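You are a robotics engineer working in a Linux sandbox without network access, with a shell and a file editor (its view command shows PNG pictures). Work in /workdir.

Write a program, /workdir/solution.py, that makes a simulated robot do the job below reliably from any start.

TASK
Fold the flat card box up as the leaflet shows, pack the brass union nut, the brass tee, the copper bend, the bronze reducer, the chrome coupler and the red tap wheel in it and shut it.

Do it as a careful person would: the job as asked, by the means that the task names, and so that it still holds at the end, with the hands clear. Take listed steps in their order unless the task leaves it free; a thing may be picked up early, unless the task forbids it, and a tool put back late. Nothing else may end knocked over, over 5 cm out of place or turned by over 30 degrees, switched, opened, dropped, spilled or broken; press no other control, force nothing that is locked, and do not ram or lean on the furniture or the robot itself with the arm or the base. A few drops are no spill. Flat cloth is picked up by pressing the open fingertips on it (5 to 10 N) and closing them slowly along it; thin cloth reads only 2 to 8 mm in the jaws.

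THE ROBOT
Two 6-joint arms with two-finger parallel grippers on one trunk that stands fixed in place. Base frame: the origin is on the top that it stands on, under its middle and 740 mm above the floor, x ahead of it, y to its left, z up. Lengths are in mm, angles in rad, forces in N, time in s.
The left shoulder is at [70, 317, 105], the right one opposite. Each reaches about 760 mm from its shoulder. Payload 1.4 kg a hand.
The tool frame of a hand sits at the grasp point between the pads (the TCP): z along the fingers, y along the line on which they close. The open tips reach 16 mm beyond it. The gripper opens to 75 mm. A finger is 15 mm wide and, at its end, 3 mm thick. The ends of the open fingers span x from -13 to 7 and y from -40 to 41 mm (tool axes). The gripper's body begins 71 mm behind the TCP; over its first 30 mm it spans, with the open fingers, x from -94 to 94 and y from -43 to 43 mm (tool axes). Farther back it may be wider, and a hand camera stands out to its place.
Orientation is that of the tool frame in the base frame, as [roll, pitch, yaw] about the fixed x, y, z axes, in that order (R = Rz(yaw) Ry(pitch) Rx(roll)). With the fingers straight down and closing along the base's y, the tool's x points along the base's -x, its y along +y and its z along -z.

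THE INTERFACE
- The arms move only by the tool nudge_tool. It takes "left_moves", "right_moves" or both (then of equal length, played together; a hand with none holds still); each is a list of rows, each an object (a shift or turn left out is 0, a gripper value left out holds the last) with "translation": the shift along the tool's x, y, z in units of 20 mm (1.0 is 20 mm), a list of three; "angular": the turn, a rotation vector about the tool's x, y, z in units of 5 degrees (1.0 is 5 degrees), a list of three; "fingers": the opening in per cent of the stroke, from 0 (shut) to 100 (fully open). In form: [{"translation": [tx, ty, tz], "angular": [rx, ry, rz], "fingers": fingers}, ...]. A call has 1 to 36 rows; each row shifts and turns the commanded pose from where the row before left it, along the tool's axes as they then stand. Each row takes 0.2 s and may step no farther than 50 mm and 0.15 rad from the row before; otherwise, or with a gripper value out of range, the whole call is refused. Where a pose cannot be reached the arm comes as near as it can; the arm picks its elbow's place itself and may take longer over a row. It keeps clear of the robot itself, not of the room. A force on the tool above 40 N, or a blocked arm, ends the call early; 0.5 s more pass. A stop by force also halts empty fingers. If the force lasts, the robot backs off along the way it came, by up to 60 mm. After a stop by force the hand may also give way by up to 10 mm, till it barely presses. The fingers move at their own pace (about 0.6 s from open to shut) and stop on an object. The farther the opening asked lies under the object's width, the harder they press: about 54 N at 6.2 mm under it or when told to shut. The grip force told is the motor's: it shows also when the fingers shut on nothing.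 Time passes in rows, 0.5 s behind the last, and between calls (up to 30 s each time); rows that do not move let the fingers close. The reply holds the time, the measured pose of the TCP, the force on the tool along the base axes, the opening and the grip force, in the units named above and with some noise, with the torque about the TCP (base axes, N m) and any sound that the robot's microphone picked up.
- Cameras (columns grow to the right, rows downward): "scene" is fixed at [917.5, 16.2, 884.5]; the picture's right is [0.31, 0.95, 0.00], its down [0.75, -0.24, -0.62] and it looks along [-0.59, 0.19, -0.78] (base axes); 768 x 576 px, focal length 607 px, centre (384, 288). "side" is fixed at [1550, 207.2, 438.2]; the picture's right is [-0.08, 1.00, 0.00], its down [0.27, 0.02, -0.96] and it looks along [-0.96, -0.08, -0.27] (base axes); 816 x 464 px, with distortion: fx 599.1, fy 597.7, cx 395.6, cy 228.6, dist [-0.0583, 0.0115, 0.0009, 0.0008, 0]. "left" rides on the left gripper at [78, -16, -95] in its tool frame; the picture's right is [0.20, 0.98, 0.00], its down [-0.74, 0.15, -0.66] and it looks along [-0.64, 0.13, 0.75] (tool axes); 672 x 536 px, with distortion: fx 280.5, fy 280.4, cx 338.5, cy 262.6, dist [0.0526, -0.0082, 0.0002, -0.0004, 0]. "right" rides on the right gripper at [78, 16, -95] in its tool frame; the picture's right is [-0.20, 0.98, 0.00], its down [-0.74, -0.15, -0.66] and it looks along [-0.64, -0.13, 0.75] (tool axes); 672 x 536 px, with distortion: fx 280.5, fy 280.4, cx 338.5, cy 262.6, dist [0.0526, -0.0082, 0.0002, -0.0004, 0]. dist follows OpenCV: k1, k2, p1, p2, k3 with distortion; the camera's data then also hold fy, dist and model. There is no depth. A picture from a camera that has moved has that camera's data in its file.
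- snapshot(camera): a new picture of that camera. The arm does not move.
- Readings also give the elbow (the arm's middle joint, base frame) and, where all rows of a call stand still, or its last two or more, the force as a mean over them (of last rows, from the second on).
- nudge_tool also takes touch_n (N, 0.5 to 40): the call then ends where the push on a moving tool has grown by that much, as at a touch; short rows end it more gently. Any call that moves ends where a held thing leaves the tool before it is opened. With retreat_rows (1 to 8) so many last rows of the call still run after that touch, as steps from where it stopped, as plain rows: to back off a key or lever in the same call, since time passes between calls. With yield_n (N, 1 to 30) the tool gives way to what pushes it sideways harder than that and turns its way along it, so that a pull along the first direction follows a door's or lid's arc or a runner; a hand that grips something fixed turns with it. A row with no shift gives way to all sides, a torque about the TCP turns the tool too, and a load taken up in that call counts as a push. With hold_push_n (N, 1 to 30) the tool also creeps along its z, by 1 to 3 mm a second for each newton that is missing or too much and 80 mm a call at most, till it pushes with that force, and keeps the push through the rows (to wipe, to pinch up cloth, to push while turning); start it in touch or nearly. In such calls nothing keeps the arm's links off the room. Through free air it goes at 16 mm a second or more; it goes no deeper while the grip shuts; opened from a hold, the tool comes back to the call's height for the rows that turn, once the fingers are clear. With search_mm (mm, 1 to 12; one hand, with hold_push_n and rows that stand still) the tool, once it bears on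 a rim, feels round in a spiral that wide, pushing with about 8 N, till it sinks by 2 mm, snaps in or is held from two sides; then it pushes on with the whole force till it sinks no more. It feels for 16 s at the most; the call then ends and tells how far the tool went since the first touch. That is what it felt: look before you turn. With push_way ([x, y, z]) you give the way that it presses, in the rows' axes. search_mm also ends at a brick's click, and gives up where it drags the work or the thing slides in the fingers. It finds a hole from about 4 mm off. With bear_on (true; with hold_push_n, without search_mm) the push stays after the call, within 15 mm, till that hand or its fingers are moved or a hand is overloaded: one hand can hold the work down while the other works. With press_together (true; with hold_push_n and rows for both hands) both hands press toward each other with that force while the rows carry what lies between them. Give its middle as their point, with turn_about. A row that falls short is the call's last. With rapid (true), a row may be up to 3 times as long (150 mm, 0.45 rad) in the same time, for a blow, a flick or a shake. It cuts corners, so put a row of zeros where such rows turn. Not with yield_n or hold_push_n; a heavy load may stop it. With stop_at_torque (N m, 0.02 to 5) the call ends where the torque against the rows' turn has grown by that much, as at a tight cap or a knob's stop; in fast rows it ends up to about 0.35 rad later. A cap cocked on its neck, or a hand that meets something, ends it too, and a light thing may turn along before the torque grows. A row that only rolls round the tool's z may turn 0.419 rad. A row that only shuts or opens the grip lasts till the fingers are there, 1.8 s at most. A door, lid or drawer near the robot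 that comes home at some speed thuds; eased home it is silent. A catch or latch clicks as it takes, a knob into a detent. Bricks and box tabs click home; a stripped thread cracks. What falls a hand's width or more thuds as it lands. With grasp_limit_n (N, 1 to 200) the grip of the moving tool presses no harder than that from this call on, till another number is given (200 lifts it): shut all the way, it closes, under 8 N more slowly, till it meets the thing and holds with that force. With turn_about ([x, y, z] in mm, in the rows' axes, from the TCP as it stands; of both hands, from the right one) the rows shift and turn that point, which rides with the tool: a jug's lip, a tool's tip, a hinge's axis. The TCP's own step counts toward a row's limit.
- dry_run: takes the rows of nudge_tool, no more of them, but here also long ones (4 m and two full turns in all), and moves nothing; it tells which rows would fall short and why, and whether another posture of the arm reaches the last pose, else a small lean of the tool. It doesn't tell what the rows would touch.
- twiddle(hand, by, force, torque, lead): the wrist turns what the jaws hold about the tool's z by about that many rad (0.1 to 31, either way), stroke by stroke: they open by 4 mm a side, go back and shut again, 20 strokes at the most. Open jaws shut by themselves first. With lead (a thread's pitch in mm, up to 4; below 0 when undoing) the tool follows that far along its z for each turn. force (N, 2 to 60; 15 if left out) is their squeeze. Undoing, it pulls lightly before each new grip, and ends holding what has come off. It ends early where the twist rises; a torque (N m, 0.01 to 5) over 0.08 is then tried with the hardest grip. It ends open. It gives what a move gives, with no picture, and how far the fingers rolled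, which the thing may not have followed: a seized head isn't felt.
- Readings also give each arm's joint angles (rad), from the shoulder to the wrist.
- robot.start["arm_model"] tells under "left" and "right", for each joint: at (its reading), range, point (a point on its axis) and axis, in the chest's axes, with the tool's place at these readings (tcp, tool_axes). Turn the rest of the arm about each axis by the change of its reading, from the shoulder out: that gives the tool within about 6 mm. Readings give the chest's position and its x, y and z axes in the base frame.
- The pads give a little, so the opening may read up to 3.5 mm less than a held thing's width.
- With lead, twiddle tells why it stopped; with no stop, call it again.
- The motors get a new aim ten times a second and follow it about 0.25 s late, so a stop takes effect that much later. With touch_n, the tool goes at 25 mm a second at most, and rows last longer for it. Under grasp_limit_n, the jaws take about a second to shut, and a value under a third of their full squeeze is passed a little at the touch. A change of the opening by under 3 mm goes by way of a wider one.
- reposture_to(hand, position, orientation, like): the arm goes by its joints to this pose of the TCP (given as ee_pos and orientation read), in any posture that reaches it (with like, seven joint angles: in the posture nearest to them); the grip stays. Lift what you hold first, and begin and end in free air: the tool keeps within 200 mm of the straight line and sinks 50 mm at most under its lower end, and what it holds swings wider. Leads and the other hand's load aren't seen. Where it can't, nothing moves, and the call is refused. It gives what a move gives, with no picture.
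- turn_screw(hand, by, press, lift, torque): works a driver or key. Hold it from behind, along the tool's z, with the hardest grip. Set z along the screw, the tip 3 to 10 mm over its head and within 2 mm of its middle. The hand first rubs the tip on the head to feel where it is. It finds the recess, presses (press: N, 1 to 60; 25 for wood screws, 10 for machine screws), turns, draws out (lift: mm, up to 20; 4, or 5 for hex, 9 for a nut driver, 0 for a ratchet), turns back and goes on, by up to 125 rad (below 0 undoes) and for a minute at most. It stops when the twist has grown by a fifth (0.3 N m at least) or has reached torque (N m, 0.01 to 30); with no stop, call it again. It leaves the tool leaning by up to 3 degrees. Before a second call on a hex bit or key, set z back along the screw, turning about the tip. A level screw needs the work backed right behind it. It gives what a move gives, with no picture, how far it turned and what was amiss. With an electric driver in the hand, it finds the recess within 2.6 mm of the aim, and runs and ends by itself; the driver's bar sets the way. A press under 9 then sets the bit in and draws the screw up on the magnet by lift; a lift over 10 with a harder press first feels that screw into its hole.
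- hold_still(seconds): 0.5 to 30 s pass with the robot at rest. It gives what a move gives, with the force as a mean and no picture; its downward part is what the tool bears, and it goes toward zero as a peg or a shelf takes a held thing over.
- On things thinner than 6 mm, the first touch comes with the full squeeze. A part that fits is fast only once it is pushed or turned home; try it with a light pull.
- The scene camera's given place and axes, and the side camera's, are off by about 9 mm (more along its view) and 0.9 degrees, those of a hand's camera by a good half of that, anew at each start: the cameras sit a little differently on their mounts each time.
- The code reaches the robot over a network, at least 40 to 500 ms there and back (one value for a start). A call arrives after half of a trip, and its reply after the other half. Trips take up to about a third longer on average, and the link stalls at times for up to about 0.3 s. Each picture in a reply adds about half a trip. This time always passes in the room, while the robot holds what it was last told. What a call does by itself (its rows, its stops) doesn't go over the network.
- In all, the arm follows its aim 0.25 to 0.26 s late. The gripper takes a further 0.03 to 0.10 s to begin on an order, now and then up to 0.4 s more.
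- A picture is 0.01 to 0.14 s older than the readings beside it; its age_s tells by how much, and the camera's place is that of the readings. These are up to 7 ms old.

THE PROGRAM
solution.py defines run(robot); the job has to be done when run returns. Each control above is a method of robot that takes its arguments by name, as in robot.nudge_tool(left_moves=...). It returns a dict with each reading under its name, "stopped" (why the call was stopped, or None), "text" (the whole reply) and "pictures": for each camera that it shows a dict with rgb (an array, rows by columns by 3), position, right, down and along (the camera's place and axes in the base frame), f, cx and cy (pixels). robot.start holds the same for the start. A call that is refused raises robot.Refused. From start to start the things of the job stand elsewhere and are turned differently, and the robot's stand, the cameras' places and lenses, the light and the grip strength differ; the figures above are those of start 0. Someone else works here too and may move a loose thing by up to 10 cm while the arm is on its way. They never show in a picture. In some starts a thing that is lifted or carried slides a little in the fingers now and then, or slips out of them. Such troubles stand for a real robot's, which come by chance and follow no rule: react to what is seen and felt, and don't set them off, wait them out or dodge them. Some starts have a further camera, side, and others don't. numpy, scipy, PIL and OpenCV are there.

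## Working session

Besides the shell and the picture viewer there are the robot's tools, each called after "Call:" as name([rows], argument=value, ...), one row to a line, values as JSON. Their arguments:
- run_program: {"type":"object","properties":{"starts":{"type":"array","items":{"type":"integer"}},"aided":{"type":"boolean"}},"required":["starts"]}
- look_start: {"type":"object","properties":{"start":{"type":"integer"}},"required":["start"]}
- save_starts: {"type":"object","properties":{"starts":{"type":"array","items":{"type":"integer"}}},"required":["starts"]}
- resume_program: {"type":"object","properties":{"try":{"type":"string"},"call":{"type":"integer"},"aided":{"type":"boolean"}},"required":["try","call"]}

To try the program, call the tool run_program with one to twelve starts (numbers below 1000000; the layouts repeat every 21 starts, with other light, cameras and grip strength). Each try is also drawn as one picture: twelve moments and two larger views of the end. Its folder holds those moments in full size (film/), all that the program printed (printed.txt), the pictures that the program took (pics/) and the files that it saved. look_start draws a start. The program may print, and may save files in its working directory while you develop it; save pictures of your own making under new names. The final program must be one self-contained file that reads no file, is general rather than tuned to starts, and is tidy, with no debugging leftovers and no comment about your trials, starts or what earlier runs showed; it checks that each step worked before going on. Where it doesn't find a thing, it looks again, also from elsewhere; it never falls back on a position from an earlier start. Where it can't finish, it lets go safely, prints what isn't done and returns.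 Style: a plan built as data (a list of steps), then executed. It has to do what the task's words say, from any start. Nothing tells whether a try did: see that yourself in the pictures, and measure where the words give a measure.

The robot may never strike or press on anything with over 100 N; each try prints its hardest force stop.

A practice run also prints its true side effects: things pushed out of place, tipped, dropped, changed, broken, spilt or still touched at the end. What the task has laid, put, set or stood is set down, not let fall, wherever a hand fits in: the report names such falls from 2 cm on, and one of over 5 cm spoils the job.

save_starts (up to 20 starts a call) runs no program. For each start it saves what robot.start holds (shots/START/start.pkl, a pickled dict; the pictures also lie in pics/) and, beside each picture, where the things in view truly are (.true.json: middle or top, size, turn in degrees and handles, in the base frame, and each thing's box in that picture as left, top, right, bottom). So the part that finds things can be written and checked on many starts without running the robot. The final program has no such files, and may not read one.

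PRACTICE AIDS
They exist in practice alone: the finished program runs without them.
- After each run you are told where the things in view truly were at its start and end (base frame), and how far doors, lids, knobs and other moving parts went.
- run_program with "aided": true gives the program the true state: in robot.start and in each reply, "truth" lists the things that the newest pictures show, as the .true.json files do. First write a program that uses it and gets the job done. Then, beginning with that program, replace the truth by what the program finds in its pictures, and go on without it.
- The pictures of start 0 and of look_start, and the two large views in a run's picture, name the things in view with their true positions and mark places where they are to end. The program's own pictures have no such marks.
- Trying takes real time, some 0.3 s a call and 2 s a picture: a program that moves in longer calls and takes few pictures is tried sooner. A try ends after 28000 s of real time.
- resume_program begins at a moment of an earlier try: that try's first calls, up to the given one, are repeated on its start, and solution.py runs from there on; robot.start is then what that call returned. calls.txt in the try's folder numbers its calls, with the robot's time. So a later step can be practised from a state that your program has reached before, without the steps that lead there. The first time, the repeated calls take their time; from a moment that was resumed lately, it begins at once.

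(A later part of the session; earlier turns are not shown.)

```bash
cd /workdir; sed -n 1,620p solution.py
```

```text
"""Fold a flat mailer box, pack six fittings in it and shut it.

Lengths are in mm, forces in N and angles in degrees, except for joint angles.
The pose of a hand is that of the point between the very ends of its fingers.
The box frame lies under the middle of the box's floor: x to its right, y to its lid, z up.
The table frame lies on the table's edge: x along it, y inward.
"""
import math
import re
from collections import namedtuple
from contextlib import suppress
from itertools import combinations, product
from operator import itemgetter

import cv2
import numpy as np
from numpy.linalg import inv, norm
from scipy.optimize import least_squares
from scipy.spatial.distance import cdist
from scipy.spatial.transform import Rotation

HANDS = ("left", "right")
OTHER = {"left": "right", "right": "left"}
UP = np.array([0, 0, 1.0])


class Failed(Exception):
    """A step did not work."""


class GiveUp(Exception):
    """No further try is safe or of any use."""


# ---------------------------------------------------------------- geometry

def sin(degrees):
    return np.sin(np.radians(degrees))


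def cos(degrees):
    return np.cos(np.radians(degrees))


def unit(v):
    v = np.asarray(v, float)
    return v / np.maximum(norm(v, axis=-1, keepdims=True), 1e-9)


def compass(way):
    return np.array([cos(way), sin(way), 0.0])


def bearing(v):
    return math.degrees(math.atan2(v[1], v[0]))


def wrap(angle, period=360):
    return (angle + period / 2) % period - period / 2


def rotation(vector):
    return cv2.Rodrigues(np.asarray(vector, float))[0]


def rotation_vector(R):
    w = np.array([R[2, 1] - R[1, 2], R[0, 2] - R[2, 0], R[1, 0] - R[0, 1]]) / 2
    c = (np.trace(R) - 1) / 2
    if norm(w) < 1e-6:
        return w if c > 0 else cv2.Rodrigues(np.ascontiguousarray(R))[0].ravel()
    return unit(w) * math.atan2(norm(w), c)


def turn(axis, degrees):
    return rotation(np.eye(3)["xyz".index(axis)] * math.radians(degrees))


def pose(position=(0, 0, 0), R=np.eye(3)):
    T = np.eye(4)
    T[:3, :3], T[:3, 3] = R, position
    return T


def shift(x=0, y=0, z=0):
    return pose([x, y, z])


def planar(x, y, yaw):
    return pose([x, y, 0], turn("z", yaw))


def yaw_of(T):
    return bearing(T[:3, 0])


def about(point, R):
    return pose(np.asarray(point) - R @ point, R)


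def small_motion(x):
    """The pose for a shift in mm and a rotation vector in degrees."""
    return pose(x[:3], rotation(np.radians(x[3:])))


def apply(T, points):
    return np.asarray(points, float) @ T[:3, :3].T + T[:3, 3]


def blend(A, B, t):
    R = rotation(rotation_vector(B[:3, :3] @ A[:3, :3].T) * t) @ A[:3, :3]
    return pose(A[:3, 3] * (1 - t) + B[:3, 3] * t, R)


def strides(A, B, step, angle):
    """How many strides of that length and that angle (rad) lie between two poses."""
    return max(norm(A[:3, 3] - B[:3, 3]) / step, norm(rotation_vector(A[:3, :3].T @ B[:3, :3])) / angle)


def upright(heading, pitch=0):
    """Fingers down, the camera looking along heading, the tips ahead of the wrist by pitch."""
    return turn("z", heading) @ turn("y", -pitch) @ np.diag([-1.0, 1, -1])


def leaning(heading, way, amount):
    """As upright, but with the fingers pointing toward the compass direction way by amount."""
    return rotation(math.radians(amount) * compass(way - 90)) @ upright(heading)


def pointing(z, x):
    """The fingers point along z, and the camera's side faces x as nearly as it can."""
    z = unit(z)
    x = unit(x - z * np.dot(x, z))
    return np.c_[x, np.cross(z, x), z]


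# ---------------------------------------------------------------- the arms

TIP = shift(z=16)
JOINTS = [0, 1, 3, 4, 5, 6]
STIFFNESS = np.array([80, 80, 80, 10, 10, 10.0])                # N m per rad
STICTION = np.radians([0.36, 0.8, 0.8, 0.5, 0.4, 0.45])         # how far a joint trails its aim
LINK_MASS = np.array([1.4, 1.0, 0.45, 0.4, 0.7])
FINGER_BALLS = np.array([(-2, 2, -3, 7), (-5, 3, -13, 11), (-11, 5, -26, 16), (-20, 7, -44, 25), (-30, 9, -64, 34.0)])
HAND_BALLS = np.array([(x, y, -95, 36.0) for x in (-20, -70) for y in (-20, 20)]
                      + [(-44, 0, -140, 36), (-44, 0, -190, 38)])

# An arm's errors: joint offsets, sag per N m of weight, its foot's shift and tilt, its camera's shift and turn.
ERROR_MEAN = np.r_[np.zeros(6), 0, 0.08, 0.3, 0.45, 0.8, 0.4, np.zeros(11)]
ERROR_SPREAD = np.r_[[2.5] * 6, 0.01, 0.08, 0.2, 0.3, 0.5, 0.5, 8, 8, 4, 0.4, 0.4, 3, 3, 6, [0.5] * 3]


def reading(reply, hand):
    roll, pitch, yaw = np.degrees(reply[hand + "_orientation"])
    return pose(reply[hand + "_ee_pos"], turn("z", yaw) @ turn("y", pitch) @ turn("x", roll))


def camera_pose(picture):
    u, _, v = np.linalg.svd(np.array([picture["right"], picture["down"], picture["along"]], float).T)
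    return pose(picture["position"], u @ v)


class Arm:
    """Kinematics of one arm, its measured errors, and what its soft joints were last told."""

    def __init__(self, name, start):
        model, chest = start["arm_model"][name], np.array(start["chest position"])
        self.name = name
        self.zero = np.array(model["at"])[JOINTS]
        self.axes = unit(np.array(model["axis"])[JOINTS])
        self.points = np.array(model["point"])[JOINTS] + chest
        self.limits = np.array(model["range"])[JOINTS]
        u, _, v = np.linalg.svd(np.array(model["tool_axes"]).T)
        self.tool = pose(np.array(model["tcp"]) + chest, u @ v)
        self.mount = inv(reading(start, name) @ TIP) @ camera_pose(start["pictures"][name])
        self.foot = self.points[0] * [1, 1, 0]
        self.errors = ERROR_MEAN.copy()
        self.told = self.tool.copy()
        self.goal, self.push, self.drag = self.zero.copy(), np.zeros(3), np.zeros(6)

    def chain(self, q):
        """The TCP as the motors reckon it, and the joints' axes and places."""
        T, axes, points = np.eye(4), np.empty((6, 3)), np.empty((6, 3))
        for i, angle in enumerate(q - self.zero):
            axes[i], points[i] = T[:3, :3] @ self.axes[i], apply(T, self.points[i])
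            T = T @ about(self.points[i], rotation(self.axes[i] * angle))
        return T @ self.tool, axes, points

    def weight_torque(self, q):
        T, axes, p = self.chain(q)
        centres = np.vstack([(p[1:4] + p[2:5]) / 2, p[5], apply(T, [-40, 0, -90])])
        borne = LINK_MASS * (np.arange(1, 6) >= np.arange(6)[:, None])
        lever = ((centres - p[:, None]) * borne[..., None]).sum(1)
        return 9.81e-3 * (lever[:, 0] * axes[:, 1] - lever[:, 1] * axes[:, 0])

    def true_chain(self, q, errors=None):
        e = self.errors if errors is None else errors
        T, axes, points = self.chain(q + np.radians(e[:6] + e[6:12] * self.weight_torque(q)))
        return small_motion(np.r_[e[12:17], 0]) @ T @ TIP, axes, points + e[12:15]

    def tip(self, q, errors=None):
        return self.true_chain(q, errors)[0]

    def true_mount(self, errors=None):
        return self.mount @ small_motion((self.errors if errors is None else errors)[17:])

    def balls(self, q, width):
        """Balls (x, y, z, radius) that cover the arm and its hand; the last one is the camera."""
        T, axes, p = self.true_chain(q)
        finger = FINGER_BALLS + [0, width / 2, 0, 0]
        hand = np.vstack([finger, finger * [1, -1, 1, 1], HAND_BALLS, [*self.mount[:3, 3] - [0, 0, 8], 24]])
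        hand[:, :3] = apply(T, hand[:, :3])
        forearm = p[3] + 0.97 * rotation(0.24 * axes[2]) @ (p[2] - p[3])
        motor = axes[4] if self.name == "left" else -axes[4]
        links = np.vstack([np.linspace(p[0], p[1], 2), np.linspace(p[1], p[2], 7),
                           np.linspace(forearm, p[3], 7), np.linspace(p[3], p[4], 2), p[4] + 55 * motor])
        return np.vstack([np.c_[links, np.full(len(links), 38)], hand])

    def ideal_joints(self, T):
        wrist = apply(T, [-44, 0, -182.2]) - self.points[0]
        azimuth = math.atan2(wrist[1], wrist[0])
        R = rotation([0, 0, -azimuth]) @ T[:3, :3]
        pitch, side = math.atan2(R[0, 2], R[2, 2]) % (2 * np.pi), math.asin(np.clip(R[1, 2], -1, 1))
        x = math.hypot(wrist[0], wrist[1]) - 20 - 74 * math.sin(pitch)
        z = wrist[2] - 40.9 - 74 * math.cos(pitch)
        upper, lower = 264, 252.3
        bend = math.acos(np.clip((x * x + z * z - upper ** 2 - lower ** 2) / (2 * upper * lower), -1, 1))
        shoulder = math.atan2(x, z) - math.atan2(lower * math.sin(bend), upper + lower * math.cos(bend))
        elbow = bend + 0.2402
        R = rotation([side, 0, 0]) @ rotation([0, -pitch, 0]) @ R
        k = 1 if self.name == "right" else -1
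        return np.array([k * azimuth, shoulder, elbow, pitch - shoulder - elbow,
                         np.pi / 2 - k * side, k * math.atan2(R[1, 0], R[0, 0])])

    def solve(self, T):
        """Joints for a pose, and by how much they miss it; the hand tilts outward where it must."""
        low, high = self.limits[:, 0] + 0.03, self.limits[:, 1] - 0.03
        across = compass(bearing(T[:3, 3] - self.foot) - 90)
        for tilt in np.arange(0, 45, 0.5):
            aim = pose(T[:3, 3], rotation(across * math.radians(tilt)) @ T[:3, :3])
            q = self.ideal_joints(aim)
            if q[3] > high[3] + 0.15 or q[2] < 0.3:
                continue
            for _ in range(4):
                q = self.ideal_joints(aim @ inv(self.tip(q)) @ self.chain(q)[0] @ TIP)
            if q[3] <= high[3] - 0.02 and q[2] > 0.55:
                break
        q = np.clip(q, low, high)
        return q, strides(self.tip(q), T, 1, math.radians(1))

    def swing(self, start, end):
        """Even steps from one set of joints to another, each short enough for a row."""
        places = [self.chain(q)[0] for q in np.linspace(start, end, 5)]
        n = math.ceil(4 * max(strides(A, B, 42, 0.13) for A, B in zip(places, places[1:])))
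        return list(np.linspace(start, end, max(n, 1) + 1)[1:])

    def force_for(self, q, distance):
        """The push that would shift the free fingertips by that vector."""
        T, axes, points = self.true_chain(q)
        levers = np.cross(axes, T[:3, 3] - points)
        return np.linalg.solve(levers.T @ (levers / STIFFNESS[:, None]) / 1000, distance)

    def mind(self, q):
        """Where friction has left a free joint off its aim, pull it the way that it has to go."""
        if not self.push.any():
            self.drag = np.where(abs(self.goal - q) > STICTION / 2, np.sign(self.goal - q), self.drag)

    def row(self, q, push):
        """The row that brings the joints to q while the fingertips push with that force."""
        T, axes, points = self.true_chain(q)
        self.drag = np.clip(self.drag + (q - self.goal) / math.radians(0.15), -1, 1)
        self.goal, self.push = q, push
        torque = np.cross(axes, T[:3, 3] - points) @ push / 1000
        move = inv(self.told) @ self.chain(q + self.drag * STICTION + torque / STIFFNESS)[0]
        move = blend(np.eye(4), move, 1 / max(1, strides(np.eye(4), move, 49, 0.148)))
        self.told = self.told @ move
        return {"translation": (move[:3, 3] / 20).tolist(),
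                "angular": (np.degrees(rotation_vector(move[:3, :3])) / 5).tolist()}


# ---------------------------------------------------------------- the box

CARD = 3.0
Panel = namedtuple("Panel", "parent hinge axis outline")


def mirrored(outline):
    return [(-x, y) for x, y in outline[::-1]]


def whole(right_half):
    return right_half + mirrored(right_half)


def pair(name, parent, hinge, axis, outline):
    """A panel on the right and its mirror image on the left."""
    return {"right " + name: Panel(parent.replace("*", "right"), hinge, axis, outline),
            "left " + name: Panel(parent.replace("*", "left"), (-hinge[0], hinge[1]),
                                  (axis[0], -axis[1]), mirrored(outline))}


PANELS = {
    "floor": Panel(None, None, None, whole([(96.5, -69.2), (96.5, 68.9)])),
    **pair("side", "floor", (96.5, 0), (0, -1), [(96.5, -66.5), (141.6, -66.5), (141.6, 66.5), (96.5, 66.5)]),
    **pair("front ear", "* side", (0, -65.8), (-1, 0),
           [(99.8, -65.8), (99.8, -123.4), (129.5, -123.4), (139.4, -104), (139.4, -65.8)]),
    **pair("back ear", "* side", (0, 65.8), (1, 0),
           [(100, 65.8), (139.9, 65.8), (139.9, 100), (130, 118.8), (100, 118.8)]),
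    "front wall": Panel("floor", (0, -69.2), (-1, 0), whole([(97.5, -114.3), (97.5, -69.2)])),
    "wall top": Panel("front wall", (0, -114.3), (-1, 0), whole([(96.5, -121), (96.5, -114.3)])),
    "inner wall": Panel("wall top", (0, -121), (-1, 0), whole(
        [(36, -162.4), (36, -165.4), (70, -165.4), (70, -162.4), (90.5, -162.4), (93.5, -121)])),
    "back wall": Panel("floor", (0, 68.9), (1, 0), whole([(96.7, 68.9), (96.7, 113.9)])),
    "lid": Panel("back wall", (0, 113.9), (1, 0), whole([(91.8, 113.9), (91.8, 241.9)])),
    **pair("wing", "lid", (91.8, 0), (0, -1),
           [(91.8, 119), (98, 121), (109, 130), (122, 146), (129.5, 161), (129.5, 221), (93.5, 236), (91.8, 236)]),
    "flap": Panel("lid", (0, 241.9), (1, 0), whole([(87, 241.9), (77.5, 280)])),
}
SLOT = [(34.7, -63.9), (34.7, -59.5), (71.5, -59.5), (71.5, -63.9)]


def panel_poses(angles):
    """Where each panel lies in the box frame when the creases are folded by these angles."""
    poses = {}
    for name, panel in PANELS.items():
        poses[name] = np.eye(4)
        if panel.parent:
            R = rotation(math.radians(angles.get(name, 0)) * np.array([*panel.axis, 0.0]))
            poses[name] = poses[panel.parent] @ about([*panel.hinge, CARD / 2], R)
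    return poses


def carried_by(name):
    """A panel and all that hang on it."""
    return [name] + [n for child, p in PANELS.items() if p.parent == name for n in carried_by(child)]


def within(outline, points):
    a = np.array(outline, float)
    b = np.roll(a, -1, 0)
    x, y = points[:, :1], points[:, 1:2]
    spans = (a[:, 1] > y) != (b[:, 1] > y)
    slope = (b[:, 0] - a[:, 0]) / np.where(b[:, 1] == a[:, 1], 1, b[:, 1] - a[:, 1])
    return (spans & (x < a[:, 0] + (y - a[:, 1]) * slope)).sum(1) % 2 == 1


def rim_of(name, spacing=4):
    """Points along a panel's rim, the way along it with the card on the left, and the crease each lies on."""
    points, along = [], []
    for outline in [PANELS[name].outline] + ([SLOT, mirrored(SLOT)] if name == "floor" else []):
        for a, b in zip(np.array(outline), np.roll(outline, -1, 0)):
            n = int(norm(b - a) / spacing + 0.3)
            points += [[*(a + (b - a) * (i + 0.5) / n), CARD / 2] for i in range(n)]
            along += [unit([*(b - a), 0])] * n
    points, along = np.array(points), np.array(along)
    crease = np.full(len(points), "", object)
    for other, panel in PANELS.items():
        if name == panel.parent or other == PANELS[name].parent:
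            crease[within(panel.outline, points + np.cross(along, UP))] = other if name == panel.parent else name
    return points, along, crease


RIMS = {name: rim_of(name) for name in PANELS}


def card_points(angles):
    """Points all over the card, in the box frame."""
    return np.vstack([apply(T, RIMS[name][0][::3] * k + RIMS[name][0].mean(0) * (1 - k))
                      for name, T in panel_poses(angles).items() for k in ((1, 0.7, 0.4) if name == "lid" else (1,))])


def behind_card(points, eye, poses):
    """Which points the panels at these poses hide from the eye."""
    hidden = np.zeros(len(points), bool)
    for name, T in poses.items():
        local = apply(inv(T), np.vstack([eye, points])) - [0, 0, CARD / 2]
        a, b = local[0], local[1:]
        beyond = np.flatnonzero(b[:, 2] * np.sign(a[2]) < -0.5)
        crossing = a + (b[beyond] - a) * (a[2] / (a[2] - b[beyond, 2:]))
        hidden[beyond] |= within(PANELS[name].outline, crossing)
    return hidden


def visible_edges(view, frame, angles, panels=PANELS):
    """Those panels' edges that the view shows: points, ways along them, and which lie level on top."""
    poses, eye = panel_poses(angles), apply(inv(frame), view.pose[:3, 3])
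    found = []
    for name in panels:
        points, along, crease = RIMS[name]
        T = poses[name]
        face = apply(T, points + UP * math.copysign(CARD / 2, apply(inv(T), eye)[2] - CARD / 2))
        keep = np.array([not c or c in panels and abs(angles.get(c, 0)) > 35 for c in crease])
        keep &= ~behind_card(face, eye, {n: P for n, P in poses.items() if n != name})
        found.append((face[keep], along[keep] @ T[:3, :3].T, (crease[keep] == "") & (T[2, 2] > 0.95)))
    points, along, level = (np.concatenate(part) for part in zip(*found))
    keep = view.shows(apply(frame, points))
    return points[keep], along[keep], level[keep]


# ---------------------------------------------------------------- seeing the box

class View:
    """A picture, the pose of its camera, and balls that cover the robot at that moment."""

    def __init__(self, picture, camera, balls):
        self.pose, self.balls = camera, balls
        self.rgb = np.asarray(picture["rgb"], np.float32)
        self.focal = np.array([picture["f"], picture.get("fy", picture["f"])])
        self.centre = np.array([picture["cx"], picture["cy"]])
        self.lens = picture.get("dist", np.zeros(5))
        self.cardness = np.log(np.maximum(self.rgb @ np.float32([0.5, 0.5, -0.5]), 0) + 20)
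        self.warmth = cv2.GaussianBlur(np.log((self.rgb[..., 0] + 8) / (self.rgb[..., 2] + 8)), (0, 0), 1)
        self.slopes = {}

    def pixels(self, points, camera=None):
        camera = self.pose if camera is None else camera
        c = (points - camera[:3, 3]) @ camera[:3, :3]
        depth = np.maximum(c[..., 2], 1e-3)
        x, y = c[..., 0] / depth, c[..., 1] / depth
        k1, k2, p1, p2, k3 = self.lens
        r = np.minimum(x * x + y * y, 3)
        bent = [x * k + 2 * p1 * x * y + p2 * (r + 2 * x * x), y * k + 2 * p2 * x * y + p1 * (r + 2 * y * y)]
        return np.stack(bent, -1) * self.focal + self.centre

    def shows(self, points):
        pixels = self.pixels(points)
        framed = ((pixels > 3) & (pixels < np.array(self.rgb.shape[1::-1]) - 4)).all(-1)
        rays, centres = points - self.pose[:3, 3], self.balls[:, :3] - self.pose[:3, 3]
        length = norm(rays, axis=-1, keepdims=True)
        onward = (rays / length) @ centres.T
        nearest = np.clip(onward, 0, length)
        miss = (centres ** 2).sum(1) - 2 * nearest * onward + nearest ** 2
        return framed & (miss > self.balls[:, 3] ** 2).all(-1)

    def slope(self, blur):
        """The gradient of cardness, scaled so that a step reads alike at every blur."""
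        if blur not in self.slopes:
            smooth = cv2.GaussianBlur(self.cardness, (0, 0), blur)
            self.slopes[blur] = np.dstack(np.gradient(smooth)[::-1]) * np.float32(2.5 * math.hypot(blur, 1))
        return self.slopes[blur]

    def edge_response(self, points, along, level, tolerance):
        """From -1 to 1: how well the picture shows an edge within so many mm of each point."""
        scale = self.focal[0] / np.median(norm(points[0] - self.pose[:3, 3], axis=-1))
        at = self.pixels(points)
        way = unit(self.pixels(points + along) - at)
        g = sample(self.slope(2 ** max(round(math.log2(tolerance * scale)), 0)), at)
        inward = g[..., 0] * way[..., 1] - g[..., 1] * way[..., 0]
        return (np.where(level, inward, abs(inward)) - abs((g * way).sum(-1))) / (norm(g, axis=-1) + 0.2)


def sample(image, pixels):
    return cv2.remap(image, pixels.astype(np.float32), None, cv2.INTER_LINEAR, borderMode=cv2.BORDER_REPLICATE)


def ramp(value, low, high):
    return np.float32(np.clip((value - low) / (high - low), 0, 1))


def grid(*axes):
    return np.stack(np.meshgrid(*axes, indexing="ij"), -1).reshape(-1, len(axes))


def placed(points, moves):
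    """The points once for each move (x, y, yaw)."""
    c, s = cos(moves[:, 2:]), sin(moves[:, 2:])
    x, y, z = points.T
    return np.stack([c * x - s * y + moves[:, :1], s * x + c * y + moves[:, 1:2], z + 0 * c], -1)


def find_box(views, frame, angles, reach, twist, panels=PANELS, finest=0.4):
    """The box frame near the given one that fits the views best, and how well it fits (0 to 1)."""
    step, quality = max(reach / 8, 2.0), 0
    while step >= finest:
        turns = max(math.ceil(twist / step * 3), 1)
        shifts = np.arange(-reach, reach + 0.01, step)
        moves = grid(shifts, shifts, np.linspace(-twist, twist, 2 * turns + 1))
        score, count = np.zeros(len(moves)), 0
        for view in views:
            points, along, level = visible_edges(view, frame, angles, panels)
            if len(points) < 20:
                continue
            every = slice(None, None, max(int(step / 3), 1))
            points, along, level = points[every], along[every], level[every]
            count += len(points)
            for i in range(0, len(moves), 300):
                part = moves[i:i + 300]
                score[i:i + 300] += view.edge_response(
                    apply(frame, placed(points, part)), placed(along, part * [0, 0, 1]) @ frame[:3, :3].T,
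                    level, step * 0.6).sum(1)
        if not count:
            return frame, 0
        frame, quality = frame @ planar(*moves[score.argmax()]), score.max() / count
        reach, twist, step = step * 1.5, step / 2, step / 2
    return frame, quality


def search_box(view, frame, angles):
    """As find_box, for a box that may lie far from that frame."""
    guesses = [find_box([view], frame @ planar(0, 0, yaw), angles, 150, 15, finest=8)[0] for yaw in (-30, 0, 30)]
    return max((find_box([view], guess, angles, 16, 4) for guess in guesses + [frame]), key=itemgetter(1))


def search_blank(view, centre):
    """The frame of the flat blank, however it is turned, by its shape in a top view around that centre."""
    cell, half, reach = 8, 38, 19
    points = apply(centre, grid(*[np.arange(-half - reach, half + reach + 1) * cell] * 2, [0]))
    seen = view.shows(points).reshape(2 * (half + reach) + 1, -1)
    likeness = cv2.GaussianBlur(view.cardness + 2 * np.minimum(view.warmth, 0.45), (0, 0), 2)
    top = sample(likeness, view.pixels(points).reshape(*seen.shape, 2))
    top = np.float32(seen * (ramp(top, *np.percentile(top[seen], [65, 88])) - 0.5))
    patch = grid(*[np.arange(-half, half + 1) * cell] * 2, [-1])
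    shape = np.float32(behind_card(patch, 1e5 * UP, panel_poses({}))).reshape(2 * half + 1, -1)
    kernel = cv2.GaussianBlur(shape, (0, 0), 0.7) - cv2.GaussianBlur(shape, (0, 0), 2)
    turned = (cv2.warpAffine(kernel, cv2.getRotationMatrix2D((half, half), yaw, 1), kernel.shape) for yaw in range(0, 360, 3))
    scores = np.array([cv2.matchTemplate(top, kernel, cv2.TM_CCORR) for kernel in turned])
    k, i, j = np.unravel_index(scores.argmax(), scores.shape)
    return centre @ planar((i - reach) * cell, (j - reach) * cell, 3 * k)


def find_angle(views, frame, angles, name, likely):
    """The angle of a crease that fits the views best, and how well it fits (0 to 1)."""
    trials, scores, counts = np.arange(0, 131, 2.0), [], []
    slack = 2.4 if name in carried_by("back wall") else 1.2
    for angle in trials:
        response = []
        for view in views:
            points, along, level = visible_edges(view, frame, {**angles, name: angle}, carried_by(name))
            if len(points):
                near = apply(frame, points + slack * np.vstack([np.eye(3), -np.eye(3), np.zeros(3)])[:, None])
                response += [*view.edge_response(near, along @ frame[:3, :3].T, level, 0.6 * slack).max(0)]
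        scores.append(np.sum(response))
        counts.append(len(response))
    scores, counts = np.array(scores), np.array(counts)
    usual = np.median(scores / np.maximum(counts, 1))
    best = np.argmax((scores - usual * counts) / np.sqrt(counts + 10) + 1.2 * np.exp(-((trials - likely) / 14) ** 2))
    return trials[best], scores[best] / (counts[best] + 5)


def rough_camera(view, frame):
    """Where the camera stood, seen from the flat blank, by ever narrower rounds of random trials."""
    eye = apply(inv(frame), view.pose[:3, 3])
    points, along, level = (part[::2] for part in visible_edges(view, frame, {}))
    random, mean, spread = np.random.default_rng(0), np.zeros(6), np.diag([15, 15, 6, 2.5, 2.5, 3.0]) ** 2
    for tolerance in np.geomspace(9, 1.2, 12):
        moves = random.multivariate_normal(mean, spread, 1200)
        turns = Rotation.from_rotvec(moves[:, 3:], degrees=True).as_matrix().transpose(0, 2, 1)
        moved = (points - eye) @ turns + eye + moves[:, None, :3]
        score = view.edge_response(apply(frame, moved), along @ turns @ frame[:3, :3].T, level, tolerance).mean(1)
        best = moves[np.argsort(-score)[:50]]
        mean, spread = best.mean(0), np.cov(best.T) * 1.5
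    return inv(frame @ shift(*mean[:3]) @ about(eye, rotation(np.radians(mean[3:])))) @ view.pose


def find_camera(view, frame):
    """As rough_camera, but to a fraction of a pixel; None if the blank does not show as it should."""
    if len(visible_edges(view, frame, {})[0]) < 80:
        return None
    camera = rough_camera(view, frame)
    view.slopes.clear()
    points, along, _ = visible_edges(view, view.pose @ inv(camera), {})
    brightness = cv2.GaussianBlur(view.rgb[..., :2].mean(2) + 25, (0, 0), 0.7)
    for reach in (6, 4, 3, 3):
        at = view.pixels(points, camera)
        outward = unit(view.pixels(points + along, camera) - at)[:, ::-1] * [-1, 1]
        offsets = np.arange(-reach - 1, reach + 1.1, 0.5)
        profile = sample(brightness, at[:, None] + outward[:, None] * offsets[:, None])
        fall = (profile[:, :-2] - profile[:, 2:]) / (profile.max(1, keepdims=True) + 1)
        k = fall[:, 1:-1].argmax(1) + 1
        a, b, c = (fall[np.arange(len(k)), k + i] for i in (-1, 0, 1))
        edge = at + outward * (offsets[k + 1] + np.clip((a - c) / (a - 2 * b + c - 1e-9) / 4, -0.5, 0.5))[:, None]

        def misses(x):
            return ((view.pixels(points, camera @ small_motion(x)) - edge) * outward).sum(1)[b > 0.05]

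        x = least_squares(lambda x: np.r_[misses(x), x * 0.05], np.zeros(6), loss="cauchy", f_scale=reach / 6).x
        fitting = (abs(misses(x)) < 1).sum()
        camera = camera @ small_motion(x)
    return camera if fitting > max(60, 0.6 * len(points)) else None


FINGERTIPS = np.array([(6, -39.5, 0), (6, 39.5, 0)])


def find_fingertips(arm, views):
    """The pixels of the two open fingertips, which stay dark while the card passes behind them."""
    cardness = np.max([cv2.GaussianBlur(np.exp(view.cardness), (0, 0), 0.7) for view in views], 0)
    tips = []
    for x, y in views[0].pixels(FINGERTIPS, arm.mount).astype(int):
        window = cardness[y - 40:y + 50, x - 40:x + 40]
        threshold = (np.median(window[:30]) + np.percentile(window[-15:], 10)) / 2
        _, labels, stats, _ = cv2.connectedComponentsWithStats((window < threshold).astype(np.uint8))
        finger = 1 + stats[1:, cv2.CC_STAT_AREA].argmax()
        top = stats[finger, cv2.CC_STAT_TOP]
        tips.append([x - 40 + np.nonzero(labels[top:top + 2] == finger)[1].mean(), y - 40.5 + top])
    return np.array(tips)


Sighting = namedtuple("Sighting", "hand joints view camera placement")


def fit_arms(arms, sightings, placements):
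    """Both arms' errors and the blank's placements that fit the sightings best, and each sighting's miss."""
    views = {hand: [s.view for s in sightings if s.hand == hand] for hand in HANDS}
    tips = {hand: find_fingertips(arms[hand], views[hand]) for hand in HANDS}

    def unpack(x):
        errors = dict(zip(HANDS, ERROR_MEAN + x[:46].reshape(2, -1) * ERROR_SPREAD))
        return errors, [T @ planar(*move) for T, move in zip(placements, x[46:].reshape(-1, 3))]

    def misses(errors, frames):
        for s in sightings:
            arm, e = arms[s.hand], errors[s.hand]
            miss = inv(arm.tip(s.joints, e)) @ frames[s.placement] @ s.camera @ inv(arm.true_mount(e))
            yield np.r_[miss[:3, 3], np.degrees(rotation_vector(miss[:3, :3])) * 2.5]

    def residuals(x):
        errors, frames = unpack(x)
        off = [views[h][0].pixels(FINGERTIPS, arms[h].true_mount(errors[h])) - tips[h] for h in HANDS]
        return np.r_[np.ravel(list(misses(errors, frames))) / 0.7, np.ravel(off) / 1.5, x[:46], x[46:] / 100]
```

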